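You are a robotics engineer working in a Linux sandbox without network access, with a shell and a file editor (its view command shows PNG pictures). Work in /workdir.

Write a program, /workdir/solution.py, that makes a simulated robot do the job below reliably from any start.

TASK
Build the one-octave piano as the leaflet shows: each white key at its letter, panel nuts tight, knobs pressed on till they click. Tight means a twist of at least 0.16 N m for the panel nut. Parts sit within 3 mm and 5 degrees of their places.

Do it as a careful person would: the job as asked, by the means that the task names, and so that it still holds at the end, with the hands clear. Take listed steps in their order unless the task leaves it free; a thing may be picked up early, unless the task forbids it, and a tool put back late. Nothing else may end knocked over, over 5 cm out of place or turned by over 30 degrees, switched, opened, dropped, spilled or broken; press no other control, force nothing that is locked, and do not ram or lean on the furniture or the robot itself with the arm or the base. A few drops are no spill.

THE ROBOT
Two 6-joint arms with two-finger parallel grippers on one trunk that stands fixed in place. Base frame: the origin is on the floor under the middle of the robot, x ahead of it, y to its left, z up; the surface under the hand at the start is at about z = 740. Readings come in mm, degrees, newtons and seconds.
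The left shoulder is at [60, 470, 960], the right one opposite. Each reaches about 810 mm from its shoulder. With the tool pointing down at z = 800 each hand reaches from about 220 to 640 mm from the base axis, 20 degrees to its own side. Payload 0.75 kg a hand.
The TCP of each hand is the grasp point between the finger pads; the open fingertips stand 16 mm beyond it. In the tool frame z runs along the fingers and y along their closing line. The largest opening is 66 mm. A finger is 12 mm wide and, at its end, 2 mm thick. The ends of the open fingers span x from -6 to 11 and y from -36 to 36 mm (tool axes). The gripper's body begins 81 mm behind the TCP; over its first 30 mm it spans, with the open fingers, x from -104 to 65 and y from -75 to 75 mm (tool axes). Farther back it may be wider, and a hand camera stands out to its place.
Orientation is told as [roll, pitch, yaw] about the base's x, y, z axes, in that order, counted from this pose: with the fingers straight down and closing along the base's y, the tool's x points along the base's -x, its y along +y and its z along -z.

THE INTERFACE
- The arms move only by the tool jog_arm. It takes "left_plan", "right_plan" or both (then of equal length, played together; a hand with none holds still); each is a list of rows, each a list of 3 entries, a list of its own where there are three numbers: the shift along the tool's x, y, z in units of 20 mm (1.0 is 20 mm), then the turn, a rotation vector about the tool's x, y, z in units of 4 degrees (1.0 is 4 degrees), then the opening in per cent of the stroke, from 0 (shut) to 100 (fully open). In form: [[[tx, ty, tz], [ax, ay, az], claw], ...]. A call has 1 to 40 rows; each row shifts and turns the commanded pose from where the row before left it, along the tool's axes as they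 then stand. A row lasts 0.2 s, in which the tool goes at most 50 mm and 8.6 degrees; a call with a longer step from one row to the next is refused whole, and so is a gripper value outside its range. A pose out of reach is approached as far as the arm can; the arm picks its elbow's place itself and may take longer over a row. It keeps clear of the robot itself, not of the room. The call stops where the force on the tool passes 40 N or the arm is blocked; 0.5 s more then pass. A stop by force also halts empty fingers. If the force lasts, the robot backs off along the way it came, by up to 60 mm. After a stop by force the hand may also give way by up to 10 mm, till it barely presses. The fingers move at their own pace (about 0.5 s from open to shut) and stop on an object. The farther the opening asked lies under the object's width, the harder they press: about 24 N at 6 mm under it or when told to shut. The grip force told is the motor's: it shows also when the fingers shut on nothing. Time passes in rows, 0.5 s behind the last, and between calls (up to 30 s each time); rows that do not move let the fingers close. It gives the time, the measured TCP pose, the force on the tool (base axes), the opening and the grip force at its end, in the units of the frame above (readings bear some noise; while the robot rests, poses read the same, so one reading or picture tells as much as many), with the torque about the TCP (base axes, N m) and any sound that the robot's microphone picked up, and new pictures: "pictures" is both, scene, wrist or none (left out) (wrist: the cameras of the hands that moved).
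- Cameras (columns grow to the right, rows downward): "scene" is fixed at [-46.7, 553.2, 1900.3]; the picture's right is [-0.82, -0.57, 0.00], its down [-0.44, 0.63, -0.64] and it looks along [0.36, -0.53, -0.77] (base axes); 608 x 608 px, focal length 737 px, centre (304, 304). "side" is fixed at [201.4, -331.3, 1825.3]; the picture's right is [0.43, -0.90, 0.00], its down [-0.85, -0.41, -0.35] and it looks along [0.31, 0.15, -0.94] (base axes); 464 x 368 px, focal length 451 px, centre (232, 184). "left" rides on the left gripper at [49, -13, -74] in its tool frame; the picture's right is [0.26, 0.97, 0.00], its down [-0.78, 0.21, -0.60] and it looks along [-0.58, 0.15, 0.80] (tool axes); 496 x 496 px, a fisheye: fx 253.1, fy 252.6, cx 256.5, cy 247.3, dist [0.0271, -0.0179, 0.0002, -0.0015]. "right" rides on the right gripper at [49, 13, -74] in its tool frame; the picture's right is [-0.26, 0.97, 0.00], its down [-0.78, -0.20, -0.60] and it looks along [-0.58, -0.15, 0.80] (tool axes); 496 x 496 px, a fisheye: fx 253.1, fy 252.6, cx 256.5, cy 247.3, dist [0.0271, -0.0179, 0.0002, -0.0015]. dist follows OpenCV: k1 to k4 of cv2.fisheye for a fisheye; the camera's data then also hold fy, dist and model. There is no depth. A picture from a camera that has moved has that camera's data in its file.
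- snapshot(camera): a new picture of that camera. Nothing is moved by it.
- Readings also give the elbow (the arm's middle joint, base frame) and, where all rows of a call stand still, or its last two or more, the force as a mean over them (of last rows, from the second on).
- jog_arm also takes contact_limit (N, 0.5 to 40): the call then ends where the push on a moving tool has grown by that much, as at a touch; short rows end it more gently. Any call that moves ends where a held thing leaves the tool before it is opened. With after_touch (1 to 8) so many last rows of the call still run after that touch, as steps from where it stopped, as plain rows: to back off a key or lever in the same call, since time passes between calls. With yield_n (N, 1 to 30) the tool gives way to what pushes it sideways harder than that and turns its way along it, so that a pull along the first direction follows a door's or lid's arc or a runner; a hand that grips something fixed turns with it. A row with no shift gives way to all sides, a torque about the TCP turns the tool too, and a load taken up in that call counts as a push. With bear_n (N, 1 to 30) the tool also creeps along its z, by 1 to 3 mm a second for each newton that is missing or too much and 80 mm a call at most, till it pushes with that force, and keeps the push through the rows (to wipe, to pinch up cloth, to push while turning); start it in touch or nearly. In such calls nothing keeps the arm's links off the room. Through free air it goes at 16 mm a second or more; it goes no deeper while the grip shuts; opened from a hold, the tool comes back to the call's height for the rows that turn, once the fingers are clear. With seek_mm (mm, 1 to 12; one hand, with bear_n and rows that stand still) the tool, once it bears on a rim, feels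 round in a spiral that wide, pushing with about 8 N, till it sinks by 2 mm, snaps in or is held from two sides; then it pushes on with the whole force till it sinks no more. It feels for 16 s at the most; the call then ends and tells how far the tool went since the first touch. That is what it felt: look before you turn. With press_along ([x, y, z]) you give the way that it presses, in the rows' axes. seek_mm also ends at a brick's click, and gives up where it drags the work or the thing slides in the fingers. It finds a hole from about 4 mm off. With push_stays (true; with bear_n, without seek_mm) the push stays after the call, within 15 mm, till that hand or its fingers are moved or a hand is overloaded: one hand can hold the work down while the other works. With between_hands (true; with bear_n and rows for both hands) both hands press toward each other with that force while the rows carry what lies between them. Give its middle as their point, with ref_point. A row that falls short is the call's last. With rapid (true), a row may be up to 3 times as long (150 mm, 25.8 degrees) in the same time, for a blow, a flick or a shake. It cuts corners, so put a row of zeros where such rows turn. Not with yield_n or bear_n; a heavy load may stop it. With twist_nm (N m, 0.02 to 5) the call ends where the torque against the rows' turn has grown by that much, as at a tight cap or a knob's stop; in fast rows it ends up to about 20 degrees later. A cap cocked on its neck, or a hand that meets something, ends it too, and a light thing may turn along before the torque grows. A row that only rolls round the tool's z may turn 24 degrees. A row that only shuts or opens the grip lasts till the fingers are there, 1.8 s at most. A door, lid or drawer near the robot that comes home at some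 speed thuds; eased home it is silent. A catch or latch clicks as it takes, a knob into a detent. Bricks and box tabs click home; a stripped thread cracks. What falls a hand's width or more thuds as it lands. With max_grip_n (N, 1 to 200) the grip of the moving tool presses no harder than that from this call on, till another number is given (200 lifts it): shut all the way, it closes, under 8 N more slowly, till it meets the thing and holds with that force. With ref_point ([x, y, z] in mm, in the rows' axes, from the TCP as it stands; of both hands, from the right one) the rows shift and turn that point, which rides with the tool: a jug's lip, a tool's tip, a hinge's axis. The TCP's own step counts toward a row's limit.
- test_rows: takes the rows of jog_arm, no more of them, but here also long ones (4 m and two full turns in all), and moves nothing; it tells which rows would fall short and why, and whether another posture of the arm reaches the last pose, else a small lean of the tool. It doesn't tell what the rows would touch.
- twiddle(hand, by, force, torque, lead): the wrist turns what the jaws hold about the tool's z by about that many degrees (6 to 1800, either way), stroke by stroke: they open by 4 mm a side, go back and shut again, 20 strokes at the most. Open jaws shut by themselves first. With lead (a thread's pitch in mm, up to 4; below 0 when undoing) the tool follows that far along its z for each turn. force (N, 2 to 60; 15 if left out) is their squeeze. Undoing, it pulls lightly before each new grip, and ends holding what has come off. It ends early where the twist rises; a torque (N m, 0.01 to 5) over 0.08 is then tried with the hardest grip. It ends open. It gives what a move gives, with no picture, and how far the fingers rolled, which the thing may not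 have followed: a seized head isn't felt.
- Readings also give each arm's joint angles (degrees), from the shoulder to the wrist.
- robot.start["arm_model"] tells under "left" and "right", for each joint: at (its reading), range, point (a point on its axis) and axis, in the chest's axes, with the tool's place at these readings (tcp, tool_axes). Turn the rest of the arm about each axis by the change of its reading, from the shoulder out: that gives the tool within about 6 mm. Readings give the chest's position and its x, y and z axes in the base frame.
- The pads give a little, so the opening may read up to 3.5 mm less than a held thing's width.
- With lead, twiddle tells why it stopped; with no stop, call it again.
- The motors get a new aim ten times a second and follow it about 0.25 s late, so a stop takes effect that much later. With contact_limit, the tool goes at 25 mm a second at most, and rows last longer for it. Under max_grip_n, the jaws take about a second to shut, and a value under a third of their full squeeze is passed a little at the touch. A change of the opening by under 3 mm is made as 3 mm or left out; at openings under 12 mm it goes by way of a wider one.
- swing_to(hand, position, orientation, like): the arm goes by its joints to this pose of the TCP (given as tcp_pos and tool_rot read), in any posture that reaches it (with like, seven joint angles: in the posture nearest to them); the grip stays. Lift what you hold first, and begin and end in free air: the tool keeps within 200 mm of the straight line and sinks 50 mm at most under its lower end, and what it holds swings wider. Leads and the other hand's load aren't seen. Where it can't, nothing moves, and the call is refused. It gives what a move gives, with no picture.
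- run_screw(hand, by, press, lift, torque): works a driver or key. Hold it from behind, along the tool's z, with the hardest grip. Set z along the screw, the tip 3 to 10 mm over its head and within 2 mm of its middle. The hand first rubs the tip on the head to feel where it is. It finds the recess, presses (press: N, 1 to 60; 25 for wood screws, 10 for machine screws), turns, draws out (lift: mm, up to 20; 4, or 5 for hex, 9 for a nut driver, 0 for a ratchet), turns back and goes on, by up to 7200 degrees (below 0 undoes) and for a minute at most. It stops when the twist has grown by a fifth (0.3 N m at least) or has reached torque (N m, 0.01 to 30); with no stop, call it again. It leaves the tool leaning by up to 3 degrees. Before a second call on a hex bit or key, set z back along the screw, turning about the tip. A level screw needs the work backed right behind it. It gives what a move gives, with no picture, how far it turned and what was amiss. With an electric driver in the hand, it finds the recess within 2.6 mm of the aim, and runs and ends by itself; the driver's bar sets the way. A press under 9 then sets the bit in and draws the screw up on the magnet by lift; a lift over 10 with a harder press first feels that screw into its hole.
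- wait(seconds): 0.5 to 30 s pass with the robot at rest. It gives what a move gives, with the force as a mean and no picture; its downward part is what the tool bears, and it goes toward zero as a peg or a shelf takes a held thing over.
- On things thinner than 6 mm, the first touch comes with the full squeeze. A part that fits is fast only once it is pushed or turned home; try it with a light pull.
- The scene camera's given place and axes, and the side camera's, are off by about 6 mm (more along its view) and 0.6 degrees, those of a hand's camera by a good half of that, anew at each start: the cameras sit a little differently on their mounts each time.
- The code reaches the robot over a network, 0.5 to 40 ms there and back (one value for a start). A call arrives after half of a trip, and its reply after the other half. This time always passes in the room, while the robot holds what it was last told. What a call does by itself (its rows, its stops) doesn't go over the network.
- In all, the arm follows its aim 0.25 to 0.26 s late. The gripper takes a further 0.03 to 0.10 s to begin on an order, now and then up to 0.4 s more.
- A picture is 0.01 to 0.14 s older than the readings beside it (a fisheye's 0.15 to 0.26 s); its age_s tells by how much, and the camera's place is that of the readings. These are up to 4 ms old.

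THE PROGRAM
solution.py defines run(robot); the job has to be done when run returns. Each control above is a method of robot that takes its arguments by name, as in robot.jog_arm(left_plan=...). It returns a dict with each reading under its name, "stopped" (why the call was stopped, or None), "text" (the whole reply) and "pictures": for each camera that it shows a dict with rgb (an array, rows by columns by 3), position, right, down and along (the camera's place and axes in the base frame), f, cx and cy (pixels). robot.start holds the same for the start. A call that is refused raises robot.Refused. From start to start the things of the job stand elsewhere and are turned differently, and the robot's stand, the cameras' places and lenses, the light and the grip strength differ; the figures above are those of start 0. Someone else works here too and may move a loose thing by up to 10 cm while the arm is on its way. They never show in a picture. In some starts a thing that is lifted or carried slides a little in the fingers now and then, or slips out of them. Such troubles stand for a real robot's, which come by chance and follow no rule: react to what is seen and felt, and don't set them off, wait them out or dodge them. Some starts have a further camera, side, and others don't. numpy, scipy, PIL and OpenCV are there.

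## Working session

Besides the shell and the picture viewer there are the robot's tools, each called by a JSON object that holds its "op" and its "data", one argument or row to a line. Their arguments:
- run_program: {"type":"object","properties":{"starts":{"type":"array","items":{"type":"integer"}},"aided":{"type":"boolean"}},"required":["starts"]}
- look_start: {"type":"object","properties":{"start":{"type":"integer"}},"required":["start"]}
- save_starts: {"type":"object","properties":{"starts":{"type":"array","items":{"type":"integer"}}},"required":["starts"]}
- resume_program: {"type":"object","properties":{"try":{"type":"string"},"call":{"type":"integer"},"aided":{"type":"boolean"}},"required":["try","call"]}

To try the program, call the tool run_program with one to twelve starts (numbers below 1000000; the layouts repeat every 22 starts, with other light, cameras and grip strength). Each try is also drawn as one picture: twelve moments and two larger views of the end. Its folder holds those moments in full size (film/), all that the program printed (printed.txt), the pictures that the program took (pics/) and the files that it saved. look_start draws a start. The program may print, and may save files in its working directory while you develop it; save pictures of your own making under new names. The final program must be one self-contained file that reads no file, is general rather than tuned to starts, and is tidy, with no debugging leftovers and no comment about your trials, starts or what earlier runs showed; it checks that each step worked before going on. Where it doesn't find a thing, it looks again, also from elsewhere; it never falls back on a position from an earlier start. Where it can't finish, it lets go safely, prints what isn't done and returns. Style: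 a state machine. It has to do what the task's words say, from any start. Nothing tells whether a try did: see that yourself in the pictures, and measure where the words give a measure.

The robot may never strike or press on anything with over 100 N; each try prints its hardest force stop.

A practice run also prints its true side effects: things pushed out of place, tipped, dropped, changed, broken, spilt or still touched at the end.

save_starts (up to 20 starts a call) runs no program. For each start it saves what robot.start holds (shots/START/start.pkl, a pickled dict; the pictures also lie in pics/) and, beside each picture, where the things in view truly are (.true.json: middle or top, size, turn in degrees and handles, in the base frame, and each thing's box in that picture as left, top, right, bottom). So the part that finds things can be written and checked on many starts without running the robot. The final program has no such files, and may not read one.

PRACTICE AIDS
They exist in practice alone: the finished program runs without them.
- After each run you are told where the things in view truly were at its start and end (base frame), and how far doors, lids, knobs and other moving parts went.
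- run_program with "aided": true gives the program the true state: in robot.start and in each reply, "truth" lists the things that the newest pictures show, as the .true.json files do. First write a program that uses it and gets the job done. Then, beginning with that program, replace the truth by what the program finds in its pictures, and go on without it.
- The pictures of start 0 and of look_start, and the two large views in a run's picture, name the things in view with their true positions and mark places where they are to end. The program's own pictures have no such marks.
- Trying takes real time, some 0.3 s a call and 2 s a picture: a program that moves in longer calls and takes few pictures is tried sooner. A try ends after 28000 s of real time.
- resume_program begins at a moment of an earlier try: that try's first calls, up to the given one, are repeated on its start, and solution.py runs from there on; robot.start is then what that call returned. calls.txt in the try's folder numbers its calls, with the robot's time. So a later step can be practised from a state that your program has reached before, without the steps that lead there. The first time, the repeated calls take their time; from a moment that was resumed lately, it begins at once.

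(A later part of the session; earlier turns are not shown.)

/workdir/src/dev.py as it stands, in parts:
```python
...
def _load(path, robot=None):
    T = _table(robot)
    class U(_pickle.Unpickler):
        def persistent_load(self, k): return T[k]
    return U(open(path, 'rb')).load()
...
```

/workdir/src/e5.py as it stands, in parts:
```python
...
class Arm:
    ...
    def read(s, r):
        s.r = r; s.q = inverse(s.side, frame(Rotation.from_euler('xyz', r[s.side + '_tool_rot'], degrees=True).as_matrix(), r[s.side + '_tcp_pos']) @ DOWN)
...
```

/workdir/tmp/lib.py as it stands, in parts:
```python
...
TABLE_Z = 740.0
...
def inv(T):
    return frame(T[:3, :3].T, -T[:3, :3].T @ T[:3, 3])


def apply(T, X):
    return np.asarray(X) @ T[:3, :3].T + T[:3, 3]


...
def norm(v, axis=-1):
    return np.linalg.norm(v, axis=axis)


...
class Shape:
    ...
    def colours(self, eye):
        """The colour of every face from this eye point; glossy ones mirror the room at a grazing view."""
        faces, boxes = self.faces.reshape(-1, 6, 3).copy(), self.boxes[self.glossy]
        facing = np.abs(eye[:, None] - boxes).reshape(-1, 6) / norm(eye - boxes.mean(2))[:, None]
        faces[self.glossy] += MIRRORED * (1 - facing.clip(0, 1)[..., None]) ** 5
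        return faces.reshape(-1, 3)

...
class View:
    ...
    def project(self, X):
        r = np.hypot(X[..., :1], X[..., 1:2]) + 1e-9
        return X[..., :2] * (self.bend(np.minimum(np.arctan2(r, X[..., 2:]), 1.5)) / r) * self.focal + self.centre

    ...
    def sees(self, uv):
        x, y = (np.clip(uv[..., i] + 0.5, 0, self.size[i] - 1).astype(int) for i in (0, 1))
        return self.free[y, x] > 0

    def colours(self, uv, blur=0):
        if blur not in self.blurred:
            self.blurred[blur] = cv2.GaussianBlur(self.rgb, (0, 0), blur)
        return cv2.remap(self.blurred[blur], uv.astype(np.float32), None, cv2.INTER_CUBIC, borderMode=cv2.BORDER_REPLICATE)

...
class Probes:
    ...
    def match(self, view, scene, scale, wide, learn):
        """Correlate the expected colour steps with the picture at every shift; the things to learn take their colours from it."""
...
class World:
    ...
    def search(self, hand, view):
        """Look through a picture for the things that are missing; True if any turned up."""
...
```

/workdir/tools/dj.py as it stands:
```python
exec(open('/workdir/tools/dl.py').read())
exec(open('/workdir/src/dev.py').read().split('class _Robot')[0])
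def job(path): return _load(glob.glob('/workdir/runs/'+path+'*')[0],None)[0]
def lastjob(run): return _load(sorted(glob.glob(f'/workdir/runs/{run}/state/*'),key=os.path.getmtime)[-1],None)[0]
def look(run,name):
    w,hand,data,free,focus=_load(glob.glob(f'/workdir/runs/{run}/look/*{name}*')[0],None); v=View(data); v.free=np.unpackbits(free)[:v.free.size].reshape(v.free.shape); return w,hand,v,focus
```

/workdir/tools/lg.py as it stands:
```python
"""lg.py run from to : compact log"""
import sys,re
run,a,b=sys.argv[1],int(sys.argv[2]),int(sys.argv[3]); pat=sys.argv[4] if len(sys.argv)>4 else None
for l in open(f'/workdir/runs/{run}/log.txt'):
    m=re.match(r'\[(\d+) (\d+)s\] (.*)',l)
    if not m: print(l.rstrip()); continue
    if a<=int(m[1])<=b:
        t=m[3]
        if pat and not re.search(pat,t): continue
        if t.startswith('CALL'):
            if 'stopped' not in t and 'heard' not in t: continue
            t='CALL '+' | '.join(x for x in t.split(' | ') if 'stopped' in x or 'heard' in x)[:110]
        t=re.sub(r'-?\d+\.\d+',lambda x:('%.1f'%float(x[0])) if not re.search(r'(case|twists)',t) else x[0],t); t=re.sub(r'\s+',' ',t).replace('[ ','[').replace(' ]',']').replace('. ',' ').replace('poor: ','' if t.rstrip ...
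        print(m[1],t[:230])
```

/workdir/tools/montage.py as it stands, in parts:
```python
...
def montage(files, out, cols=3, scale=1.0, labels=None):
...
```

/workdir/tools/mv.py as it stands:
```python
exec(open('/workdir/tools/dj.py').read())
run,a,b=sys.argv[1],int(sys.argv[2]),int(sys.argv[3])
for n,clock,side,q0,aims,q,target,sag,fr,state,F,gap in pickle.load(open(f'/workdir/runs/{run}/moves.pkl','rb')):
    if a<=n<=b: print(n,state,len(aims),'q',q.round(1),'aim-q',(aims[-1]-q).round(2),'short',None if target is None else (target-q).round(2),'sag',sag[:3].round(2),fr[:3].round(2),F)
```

View /workdir/tmp/a.png

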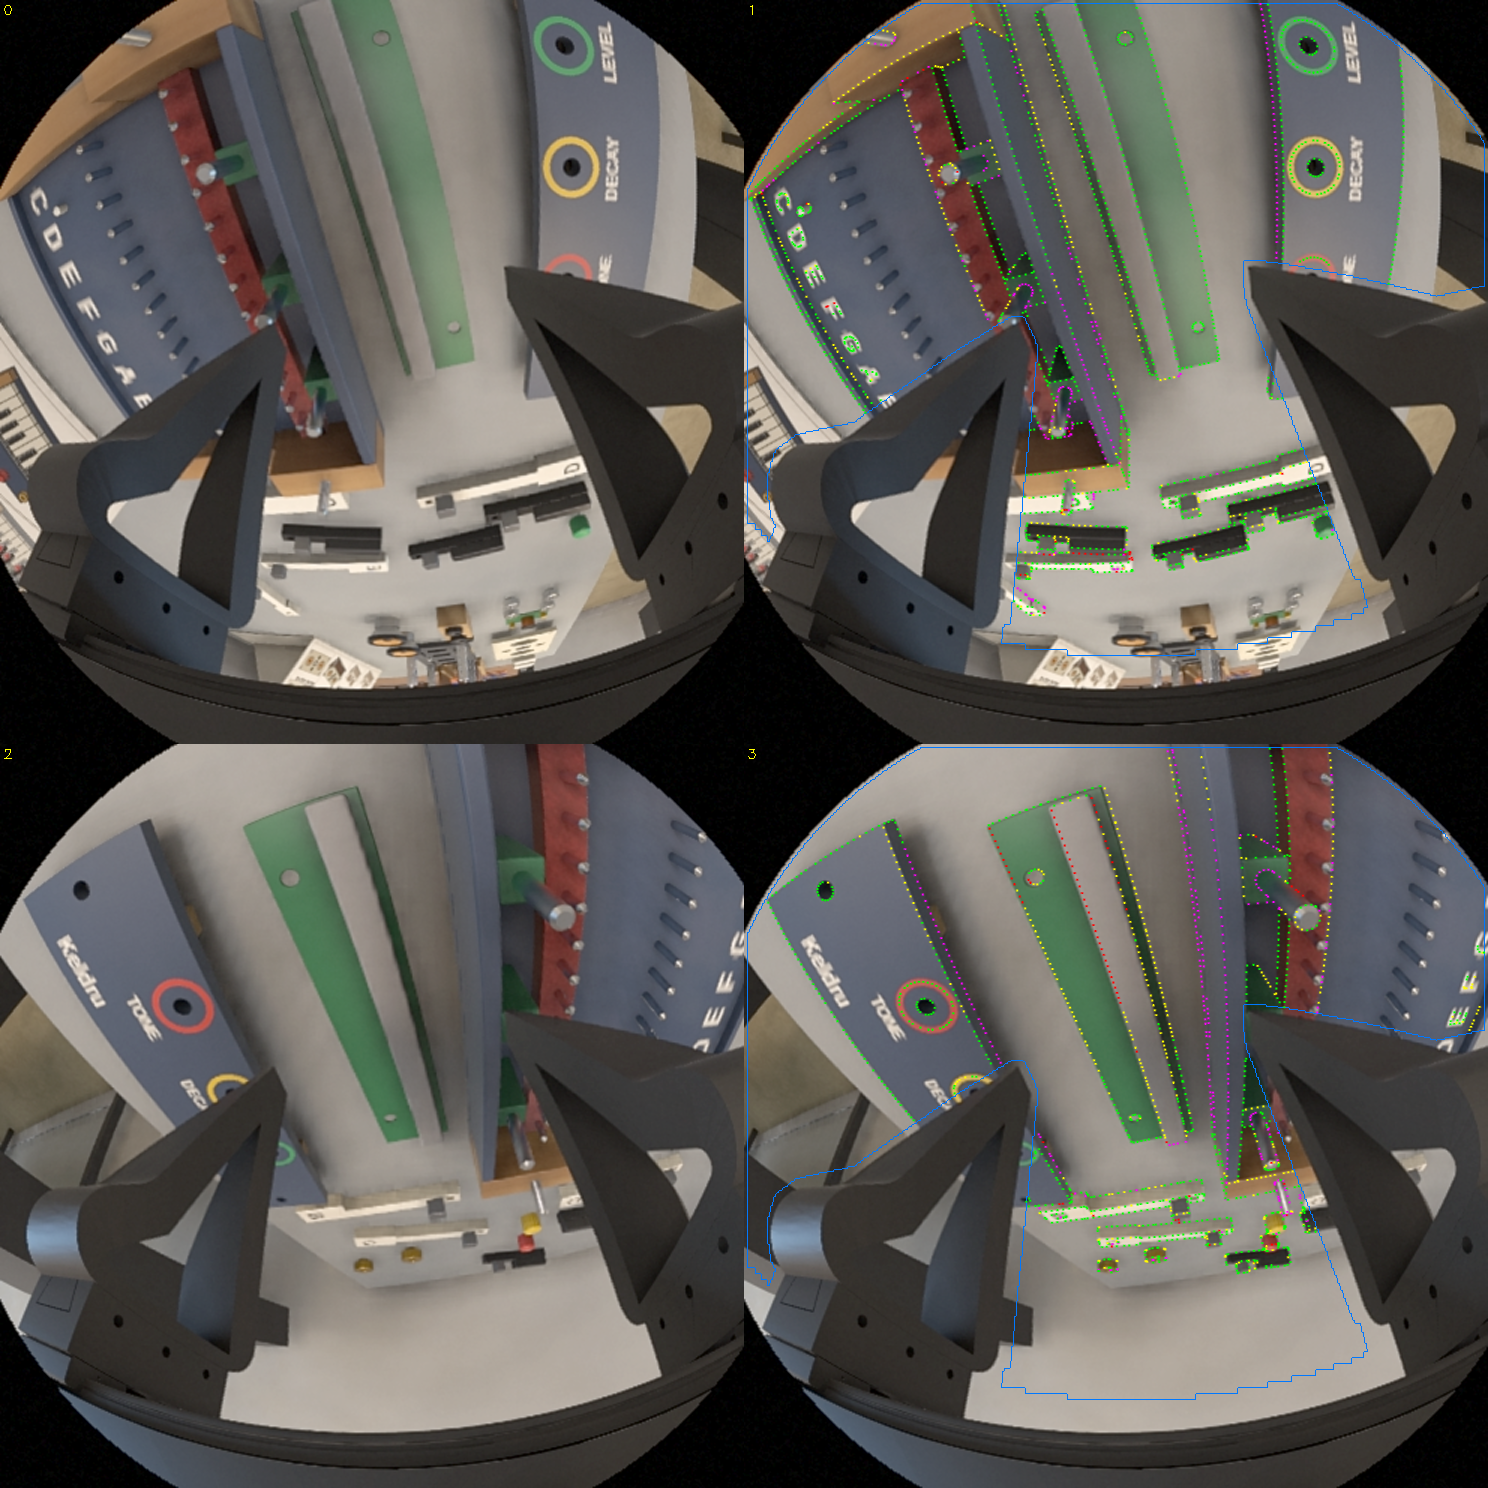

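```bash
cd /workdir; grep -l . runs/*/log.txt | wc -l; grep -H -o -E '^\[[0-9]+ [0-9]+s\].{0,40}|(left the|slipp|leaves|no longer|thud)[^|]{0,100}' /dev/null runs/*/log.txt | grep -E 'left the|slipp|leaves|no longer|thud' | sort | uniq -c | cut -c1-200; python tools/lg.py 027_start3 385 402 | cut -c1-200;  python tools/mv.py 027_start3 393 399 | cut -c1-200
```

```text
46
      1 runs/023_start7/log.txt:left the tool; the commanded pose is now the measured one
      4 runs/025_start0/log.txt:left the tool; the commanded pose is now the measured one
      1 runs/025_start3/log.txt:left the tool; the commanded pose is now the measured one
      1 runs/025_start3/log.txt:left the tool; the commanded pose is now the measured one)
      1 runs/026_start3/log.txt:left the tool; the commanded pose is now the measured one
      1 runs/026_start3/log.txt:left the tool; the commanded pose is now the measured one)
      1 runs/027_start3/log.txt:left the tool; the commanded pose is now the measured one
      1 runs/027_start3/log.txt:left the tool; the commanded pose is now the measured one)
389 PICK black key 1 right tip [0 0 14.9] lean 5 head -90 span 11 open 23 
390 look 0390_094 r 0.2s jump 0.4 case 0.63/669 black key 1 0.68/93 
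394  down [-0.2 0.8 0.6]
396 FIT black key 1 
397 CALL stopped in row 11 (right hand): the held thing left the tool; the commanded pose is now the measured one
397  TROUBLE the right arm was stopped (stopped in row 11 (right hand): the held thing left the tool; the commanded pose is now the measured one)
397 RECOVER black key 1 
399 look 0399_095 r 0.7s jump 0.7 case 0.77/488 
399 PICK black key 1 right tip [0 32 4.7] lean -20 head -90 span 12 open 24 [590 -425.]
393 PICK 2 q [ -6.3  36.3  93.2   7.5  52.2 -97.1] aim-q [-0.13 -0.24 -0.87  0.03 -0.02 -0.09] short [ 0.12  0.1  -0.06 -0.22 -0.1   0.07] sag [-0.03 -1.1  -0.52] [0.21 0.77 0.29] [-4.3, 1.5, 1.5]
394 PICK 2 q [ -6.5  37.6  92.6   8.2  52.4 -97.9] aim-q [-0.17 -0.29 -0.98  0.01  0.38 -0.01] short [ 0.02 -0.   -0.15 -0.14  0.06  0.12] sag [ 0.01 -1.07 -0.54] [0.2  0.78 0.3 ] [-4.3, 0.6, 1.2]
396 PICK 3 q [ -6.5  36.4  92.6   8.   53.4 -97.9] aim-q [-0.   -1.9  -0.94  0.02  0.53  0.05] short [-0.01 -0.05 -0.04  0.12  0.19 -0.01] sag [ 0.01 -1.07 -0.58] [0.19 0.78 0.31] [0.6, 0.8, -3.6]
397 FIT 26 q [ 12.3  30.4  90.9   3.8  57.5 -46.7] aim-q [ 27.55  23.41 -41.9   -8.89  17.21  86.03] short [ 27.53  23.71 -41.64  -8.83  17.17  85.97] sag [ 0.01 -1.07 -0.58] [0.19 0.78 0.31] [-0.2, -
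399 RECOVER 6 q [ 12.3  27.1  89.1   3.5  61.4 -46.4] aim-q [ 0.04 -1.03 -0.4   0.    0.15 -0.09] short [ 0.03  0.82  0.5   0.07 -0.18 -0.15] sag [ 0.01 -1.07 -0.58] [0.19 0.78 0.31] [1.1, 0.5, -2.1]
```

```bash
cd /workdir; cat > tmp/q.py <<'E'
import glob,re,numpy as np
for d in sorted(glob.glob('/workdir/runs/0[12]*_start*')):
    try: L=open(d+'/log.txt').read().split('\n')
    except: continue
    prev=None; n=0; ev=[]
    for l in L:
        m=re.match(r'\[(\d+) \d+s\] +(.*)',l)
        if not m: continue
        t=m[2]
        if t.startswith('PICK'): prev=np.zeros(6); name=t[5:16]; n+=1; k=0
        if t.startswith('in hand') and prev is not None:
            v=np.array([float(x) for x in re.findall(r'-?\d+\.?\d*',t)][:6]); k+=1
            if np.abs(v-prev)[:3].max()>3 or np.abs(v-prev)[3:].max()>4: ev.append('%s %s#%d %s'%(m[1],name,k,(v-prev).round(0)))
            prev=v
    if n>5: print(d[14:],n,*ev[:5])
E
python tmp/q.py | cut -c1-260
```

```text
012_start0 6 106 key C right#3 [-0. -0.  0.  0. -7. -0.]
025_start0 25 156 key E right#4 [ 0.  0. -0. -1.  6.  0.] 351 wide key C #1 [-0.  5. -1. -0.  0.  1.]
025_start1 29 262 key G right#4 [ 1.  0.  0. -1.  7.  0.] 382 wide key C #1 [-0.  5. -1. -0.  0.  2.] 452 wide key C #1 [-1.  5. -1. -0. -0.  1.] 514 wide key C #1 [ 0.  5. -1.  0. -0.  1.] 584 wide key C #1 [ 0.  5. -0.  0. -0.  1.]
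025_start2 10 234 key A left #1 [ 4.  0.  2.  3. -1. -3.]
025_start3 18 350 key F right#18 [-1.  1. -3.  1. -1. -0.] 490 key F right#19 [-1.  1. -3.  1. -0. -0.]
025_start4 11
025_start5 34 343 wide key C #1 [ 0.  5.  0. -0. -0.  2.] 350 wide key C #4 [ -1.   0.   0.  -1. -20.  -2.] 407 wide key C #1 [ 0.  5. -1.  0. -0.  1.] 471 wide key C #1 [-0.  5.  0.  1. -0.  1.]
025_start6 12 54 contact boa#2 [-2.  1. -4. -1.  0.  1.] 82 contact boa#15 [ 0. -1.  5. -3. -4. -0.] 105 contact boa#3 [ 2.  0. -1.  0.  4.  0.] 165 key C right#3 [-0. -0. -0. -1. -7.  1.] 190 key C right#3 [-1.  0. -0. -2. -5.  1.]
025_start7 10
026_start0 45 504 black key 2#3 [ 3.  1. -4. -1. -5.  0.] 512 black key 2#7 [-1.  1. -1. -1.  3.  4.] 677 black key 2#3 [-0.  1. -1. -6.  3.  1.] 752 black key 2#2 [ 2.  1. -1. -6. -1.  0.] 834 black key 2#1 [ 3.  1. -2. -5.  1.  0.]
026_start10 38 305 key F right#1 [ 0.  1.  3.  2. -2.  1.] 642 wide key C #1 [ 5.  0. -7. -3. -4. -1.] 648 wide key C #3 [-4.  1.  4.  3.  4.  1.] 724 black key 2#4 [ 1.  2. -2.  5.  1. -0.] 806 black key 2#21 [-4. -1.  5.  1. -3. -1.]
026_start15 16 53 contact boa#3 [-0.  0. -2. -0.  8. -0.] 60 contact boa#6 [-1. -0.  1.  0.  5.  0.] 81 contact boa#1 [ 1. -0. -1.  1.  4.  0.] 87 contact boa#3 [-0.  0. -2. -1.  7. -0.]
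026_start17 33 436 black key 1#9 [-0. -1.  4. -1. -5. -1.] 484 black key 1#3 [-0. -1.  5. -2. -2. -1.] 529 black key 2#3 [ 1. -1.  3. -1. -2. -1.] 547 black key 2#1 [-2.  1.  1. -4.  1.  1.] 563 black key 2#8 [-3.  4.  0.  4.  0.  0.]
026_start2 36 245 key A left #1 [ 4.  0.  2.  3. -1. -3.] 407 black key 1#4 [ 1.  1. -1. -5. -1.  0.] 419 black key 1#1 [ 2.  1. -3. -4.  2.  0.] 425 black key 1#3 [ 2.  0. -2.  1. -6. -0.] 435 black key 1#8 [-3. -1. -1.  2.  8.  0.]
026_start3 37 64 contact boa#3 [-1. -0.  3.  0.  0. -0.] 398 key G right#1 [-0.  0.  2.  0. -5. -0.] 663 black key 2#1 [-0.  1. -3. -7.  5.  2.] 692 black key 2#1 [ 1.  1. -4. -3.  1.  0.] 698 black key 2#3 [ 3.  0. -1.  1. -4.  1.]
026_start4 31 318 wide key C #1 [-3.  0.  1.  1. -0.  0.] 488 black key 3#6 [ 4. -0. -1.  2. -1. -1.] 489 black key 3#7 [-1.  1. -2. -2.  6.  1.] 491 black key 3#8 [ 4. -0. -0.  2. -4. -2.] 503 black key 3#12 [ 0. -1.  3.  4. -7.  1.]
026_start6 34 470 black key 2#21 [-4.  0.  1. -0.  1.  0.] 492 black key 2#3 [ 0.  2. -3. -2.  4.  1.] 506 black key 2#9 [ 3. -0. -1. -3.  1. -0.] 520 black key 2#15 [ 3. -0.  1. -4. -4.  0.] 548 black key 2#2 [-1.  1. -1. -7.  3.  2.]
026_start7 34 398 black key 1#4 [ 1.  2. -3. -9.  1.  1.] 472 black key 2#2 [ 1.  1. -1. -4.  0.  1.] 490 black key 2#9 [ 2.  0. -1. -1. -7. -1.] 493 black key 2#11 [-2. -0.  2. -4. -1. -0.] 497 black key 2#12 [-1. -0.  0. -1. -7. -0.]
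026_start9 29 293 wide key C #1 [-3. -0.  2.  1.  0.  0.] 415 black key 3#6 [-0.  0.  1. -4.  1. -0.] 478 black key 3#4 [ 2.  1. -3. -5.  1. -0.]
027_start11 28
027_start12 37
027_start13 29
027_start14 29
027_start15 30 393 black key 1#4 [ 1.  0. -2. -0.  5.  0.]
027_start16 26
027_start18 32
027_start19 28
027_start20 32
027_start21 27 445 black key 3#6 [-0. -0. -0. -0.  9.  0.]
027_start3 24 271 key A left #1 [ 3. -0.  2. -0.  0.  0.]
027_start8 27 555 top panel r#4 [ 0. -0.  4. -0. -0.  0.]
```

```bash
cd /workdir; for r in 023_start7 025_start3 026_start3; do n=$(grep -m1 'left the tool' runs/$r/log.txt | grep -o -E '^\[[0-9]+' | tr -d '['); echo "== $r $n"; python tools/lg.py $r $((n-9)) $((n+16)) | cut -c1-170; done; grep -B3 'left the tool' runs/025_start0/log.txt | cut -c1-150 | head -12
```

```text
== 023_start7 83
76 FIT right nut 
77 look 0077_025 r 0.4s jump 0.4 case 0.69/164 right nut 0.71/48 
77  in hand [-0.2 -0.1 -0.5 0.3 -1.4 0.0] to seat [2.6 -1.7 25.9 -3.2 -4.4 134.9]
78  h 23.0 [1.4 -1.4 -3.6] [-7.5 -3 0.] 21.0
79  h 18.0 [0.1 -1.1 -1.1] [-8.1 -1.6 0.3] 21.0
79 look 0079_026 r 0.1s jump 0.2 case 0.70/177 right nut 0.81/48 
79  in hand [-0.2 -0.1 -0.6 0.5 -1.6 0.0] to seat [-0.0 -0.9 17.0 -0.3 -1.5 134.9]
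80  h 13.0 [0.1 -0.4 -0.9] [-8.3 -2 0.1] 21.0
81  h 9.0 [0.1 0.6 1.6] [-3.9 -0.7 0.7] 21.0
81 SCREW right nut 
81 start tool in seat [-0.12 0.49 13.91] q6 58 gap 21.0 nut [0.1 0.6 10.62] F [-3.9, -0.7, 0.7] [-0.06, 0.16, 0.03] case [517.38 -232.32] -86.7
82 look 0082_027 r 0.1s jump 0.3 case 0.71/161 right nut 0.73/47 
82  in hand [-0.2 -0.1 -0.6 0.6 -2.1 0.0] to seat [0.4 -0.2 6.5 -0.3 -0.6 134.9]
82 pressed tool in seat [0.1 -0.25 9.73] q6 58 gap 21.0 nut [0.36 -0.16 6.47] F [3.6, 0.8, 8.8] [-0.14, 0.24, 0.01] case [517.39 -232.34] -86.7
83 CALL stopped in row 7 (right hand): the held thing left the tool; the commanded pose is now the measured one
83 back tool in seat [14.03 -0.52 7.35] q6 -68 gap 0.0 nut [13.67 -0.37 4.11] F [1.5, 0.3, 1.0] [-0.07, 0.03, 0.0] case [517.39 -232.34] -86.7
84 stroke tool in seat [14.71 -1.14 7.53] q6 130 gap 0.0 nut [14.89 -1.5 4.29] F [-5.0, -1.5, -0.1] [0.04, -0.09, -0.03] case [517.39 -232.34] -86.7
86 look 0086_028 r 0.3s jump 1.0 case 0.65/270 right nut 0.11/7 poor:right nut 0.11/7
86 open tool in seat [31.39 -16.95 7.24] q6 -130 gap 31.8 nut [15 -1.52 4.15] F [-1.9, -2.8, -1.1] [0.05, -0.03, -0.07] case [524.91 -234.03] -82.3
87 centred tool in seat [16.72 2.55 8.75] q6 -126 gap 32.0 nut [15 -1.52 4.15] F [-4.6, -4.5, 0.4] [-0.06, -0.09, -0.08] case [524.91 -234.03] -82.3
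89 stroke tool in seat [-2.99 2.98 8.26] q6 130 gap 19.2 nut [-2.1 13.12 3.65] F [6.4, 1.3, 1.5] [-0.21, 0.2, 0.06] case [524.91 -234.03] -82.3
91 look 0091_029 r 0.2s jump 0.2 case 0.48/206 right nut 0.09/56 poor:top panel 0.20/37,right nut 0.09/56
91 open tool in seat [-1.37 0.63 7.3] q6 -130 gap 32.2 nut [-2.19 13.2 3.61] F [-2.2, -1.7, 0.9] [0.06, 0.01, -0.03] case [524.65 -234.84] -82.0
92 centred tool in seat [-1.37 0.52 7.1] q6 -130 gap 32.2 nut [-2.19 13.2 3.61] F [4.7, 1.1, -0.6] [-0.01, -0.09, -0.03] case [524.65 -234.84] -82.0
94 stroke tool in seat [3.88 -1.49 6.46] q6 129 gap 20.8 nut [-8.33 -7.86 3.1] F [4.3, -0.6, 0.5] [-0.03, 0.08, 0.03] case [524.65 -234.84] -82.0
96 look 0096_030 r 0.2s jump 0.5 case 0.53/210 right nut 0.08/70 poor:top panel 0.24/42,right nut 0.08/70
96 open tool in seat [-0.66 -1.01 6.89] q6 -130 gap 31.8 nut [-8.89 -7.36 3.02] F [1.0, 0.4, -0.9] [0.04, 0.02, -0.01] case [524.76 -235.8] -82.2
97 centred tool in seat [-0.6 -1.7 5.41] q6 -130 gap 31.8 nut [-8.89 -7.36 3.02] F [8.5, 2.4, -1.1] [-0.06, 0.1, 0.02] case [524.76 -235.8] -82.2
99 stroke tool in seat [4 -3.32 5.17] q6 129 gap 21.0 nut [11.09 -11.36 2.9] F [2.3, -1.0, 0.9] [-0.09, 0.1, 0.01] case [524.76 -235.8] -82.2
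== 025_start3 203
194 PICK key F right tip [-5.1 3 7.4] lean 5 head -90 span 13 open 25 
196 look 0196_054 r 0.2s jump 0.4 case 0.61/395 key F 0.39/128 
200  down [0.5 0.3 0.5]
202 FIT key F 
203 CALL stopped in row 7 (right hand): the held thing left the tool; the commanded pose is now the measured one
203  TROUBLE the right arm was stopped (stopped in row 7 (right hand): the held thing left the tool; the commanded pose is now the measured one)
203 RECOVER key F 
205 look 0205_055 r 1.0s jump 0.2 case 0.69/249 +key A key G=>key F key A=>key G 
205 PICK key F right tip [-5.1 3 7.] lean -0 head -90 span 13 open 25 
208 look 0208_056 r 0.5s jump 0.4 case 0.74/208 key G 0.81/128 key F=>key G key G=>key F 
208 PICK key F right tip [-5.1 27 3.] lean -0 head -90 span 13 open 25 [590 -375.]
209 look 0209_057 r 0.3s jump 0.7 case 0.53/249 key F 0.77/130 
213  down [-0.4 -0.1 0.6]
215 SET_DOWN key F 
216 look 0216_058 r 0.2s jump 0.5 case 0.59/115 key F 0.48/84 poor:yellow knob 0.29/31
216  in hand [-0.1 -0.1 -1.1 -0.2 1.2 0.8] to seat [202.9 80.6 12.5 -0.9 -1.1 125.2]
== 026_start3 135
128  down [-0.8 1.7 -1.4]
132  down [0.3 -0.0 0.0]
134 FIT key D 
135 CALL stopped in row 7 (right hand): the held thing left the tool; the commanded pose is now the measured one
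135  TROUBLE the right arm was stopped (stopped in row 7 (right hand): the held thing left the tool; the commanded pose is now the measured one)
135 RECOVER key D 
137 look 0137_039 r 0.8s jump 0.3 case 0.70/398 
137 FIND key D 
140 look 0140_040 r 1.0s jump 0.5 case 0.60/430 +key D 
140 PICK key D right tip [0 3 3.9] lean 10 head -90 span 13 open 25 
141 look 0141_041 r 0.4s jump 0.5 case 0.60/220 key D 0.82/130 
145  down [-0.2 1.5 -1.9]
149  down [-0.4 -0.6 0.2]
151 FIT key D 
[769 1455s] look 0769_176 r 0.2s jump 0.4 case 0.50/413 left nut 0.52/61 poor: 
[769 1455s]    nut [ 0.02 -0.11  0.9 ] miss [-0.2   0.56  2.97]
[772 1458s]       centred [-1.05 -0.27  1.35]
[774 1466s] CALL jog_arm {'pictures': 'none', 'twist_nm': 0.2} right_ft_torque: [0.02, 0.0, 0.0] | right_finger_gap: 0.0 | right_grip_force: 18.9 | ri
--
[777 1470s] look 0777_177 r 0.3s jump 2.0 case 0.55/427 left nut 0.66/41 poor: 
[777 1470s]    nut [-0.81 -0.27  0.67] miss [13.05 15.32 -3.36]
[780 1474s]       centred [ 1.34 -3.05 -6.5 ]
[782 1479s] CALL jog_arm {'pictures': 'none', 'twist_nm': 0.2} right_ft_torque: [-0.09, -0.03, 0.01] | right_finger_gap: 0.0 | right_grip_force: 18.8 
--
[803 1506s] look 0803_179 r 0.4s jump 0.5 case 0.55/422 left nut 0.63/56 poor: 
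[803 1506s]    nut [-0.62 -0.46  0.39] miss [ 4.12  3.58 -4.59]
```

```bash
cd /workdir; mkdir -p old/lib_ctx_f; cp lib/*.py old/lib_ctx_f/; cat > tmp/q.py <<'E'
exec(open('/workdir/tools/dj.py').read())
import glob,re,collections
res=collections.defaultdict(list)
for d in sorted(glob.glob('/workdir/runs/027_start*')):
    L=open(d+'/log.txt').read().split('\n'); lastlook=None
    for l in L:
        m=re.match(r'\[(\d+) \d+s\] +(.*)',l)
        if not m: continue
        t=m[2]
        if t.startswith('look'): lastlook=t.split()[1]
        if t.startswith('seated'):
            v=[float(x) for x in re.findall(r'-?\d+\.?\d*',t)]
            name=[x for x in L if lastlook in x][0]
            kind='black' if 'black' in name.split('poor')[0].split('+')[0] else 'white' if 'key' in name.split('poor')[0] else re.search(r'board|panel|nut|knob',name)[0]
            res[kind].append(v)
for k,A in res.items():
    A=np.array(A); print(k,len(A),'agree',np.sort(A[:,6])[:6],'edges',np.sort(A[:,7])[:3],'\n  mean',A[:,:6].mean(0),'sd',A[:,:6].std(0),'max',np.abs(A[:,:6]).max(0))
E
python tmp/q.py
```

```text
board 12 agree [0.5  0.57 0.58 0.6  0.61 0.64] edges [225. 245. 260.] 
  mean [ 0.06 -0.24  0.19  0.03 -0.06  0.01] sd [0.11 0.16 0.11 0.06 0.09 0.07] max [0.22 0.42 0.37 0.12 0.18 0.12]
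white 96 agree [0.77 0.79 0.79 0.8  0.8  0.8 ] edges [ 96. 101. 106.] 
  mean [ 0.04  0.01  0.11  0.   -0.01  0.06] sd [0.2  0.26 0.11 0.08 0.08 0.19] max [0.55 0.59 0.36 0.18 0.26 0.85]
black 66 agree [0.31 0.38 0.38 0.39 0.41 0.42] edges [91. 91. 91.] 
  mean [-0.14 -0.21  0.41 -0.19  0.3  -0.03] sd [0.65 0.44 0.77 0.7  1.58 0.22] max [2.95 1.51 3.25 3.25 6.95 0.86]
panel 10 agree [0.77 0.78 0.8  0.81 0.81 0.83] edges [281. 285. 287.] 
  mean [ 0.13  0.11  0.36 -0.02  0.03  0.07] sd [0.23 0.21 0.12 0.06 0.09 0.23] max [0.64 0.53 0.53 0.16 0.14 0.57]
nut 20 agree [0.54 0.56 0.58 0.61 0.63 0.65] edges [48. 48. 49.] 
  mean [ 0.01  0.02  0.39 -0.02 -0.    0.  ] sd [0.03 0.05 0.42 0.03 0.02 0.  ] max [0.08 0.09 1.13 0.06 0.04 0.  ]
knob 30 agree [0.39 0.39 0.4  0.4  0.41 0.43] edges [28. 29. 29.] 
  mean [ 0.    0.04  1.55 -0.01  0.01  0.  ] sd [0.04 0.03 0.3  0.03 0.03 0.  ] max [0.09 0.11 1.99 0.05 0.05 0.  ]
```

```bash
cd /workdir; cat > tmp/q.py <<'E'
exec(open('/workdir/tools/dj.py').read())
import glob,re,collections
ims=[]
for s in (18,14,12,3,21,16):
    d=f'027_start{s}'; j=_load(sorted(glob.glob(f'/workdir/runs/{d}/state/*'))[2],None)[0]
    x,y=np.arange(400,150,-2.),np.arange(350,-650,-2.); S=[]
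    for p in sorted(glob.glob(f'/workdir/runs/{d}/look/*'))[:19]:
        w,hand,v,f=look(d,os.path.basename(p)); 
        if not hand.anchored: continue
        X=apply(inv(hand.camera),np.stack(np.broadcast_arrays(x[:,None],y,TABLE_Z),-1)); uv=v.project(X)
        S.append(np.ma.array(v.colours(uv),mask=np.repeat((~v.sees(uv)|(norm(X)>450))[...,None],3,2)))
    im=np.ma.median(np.ma.stack(S),0).filled(0).clip(0,255).astype(np.uint8)[:,:,::-1].copy()
    r=int((400-j.world.front)/2); im[r,::3]=(0,0,255); cv2.putText(im,f'{s} {j.world.front:.0f}',(5,120),0,.5,(0,255,255)); ims.append(im)
montage(ims,'/workdir/tmp/a.png',2)
E
python tmp/q.py
```

```text
(no output)
```

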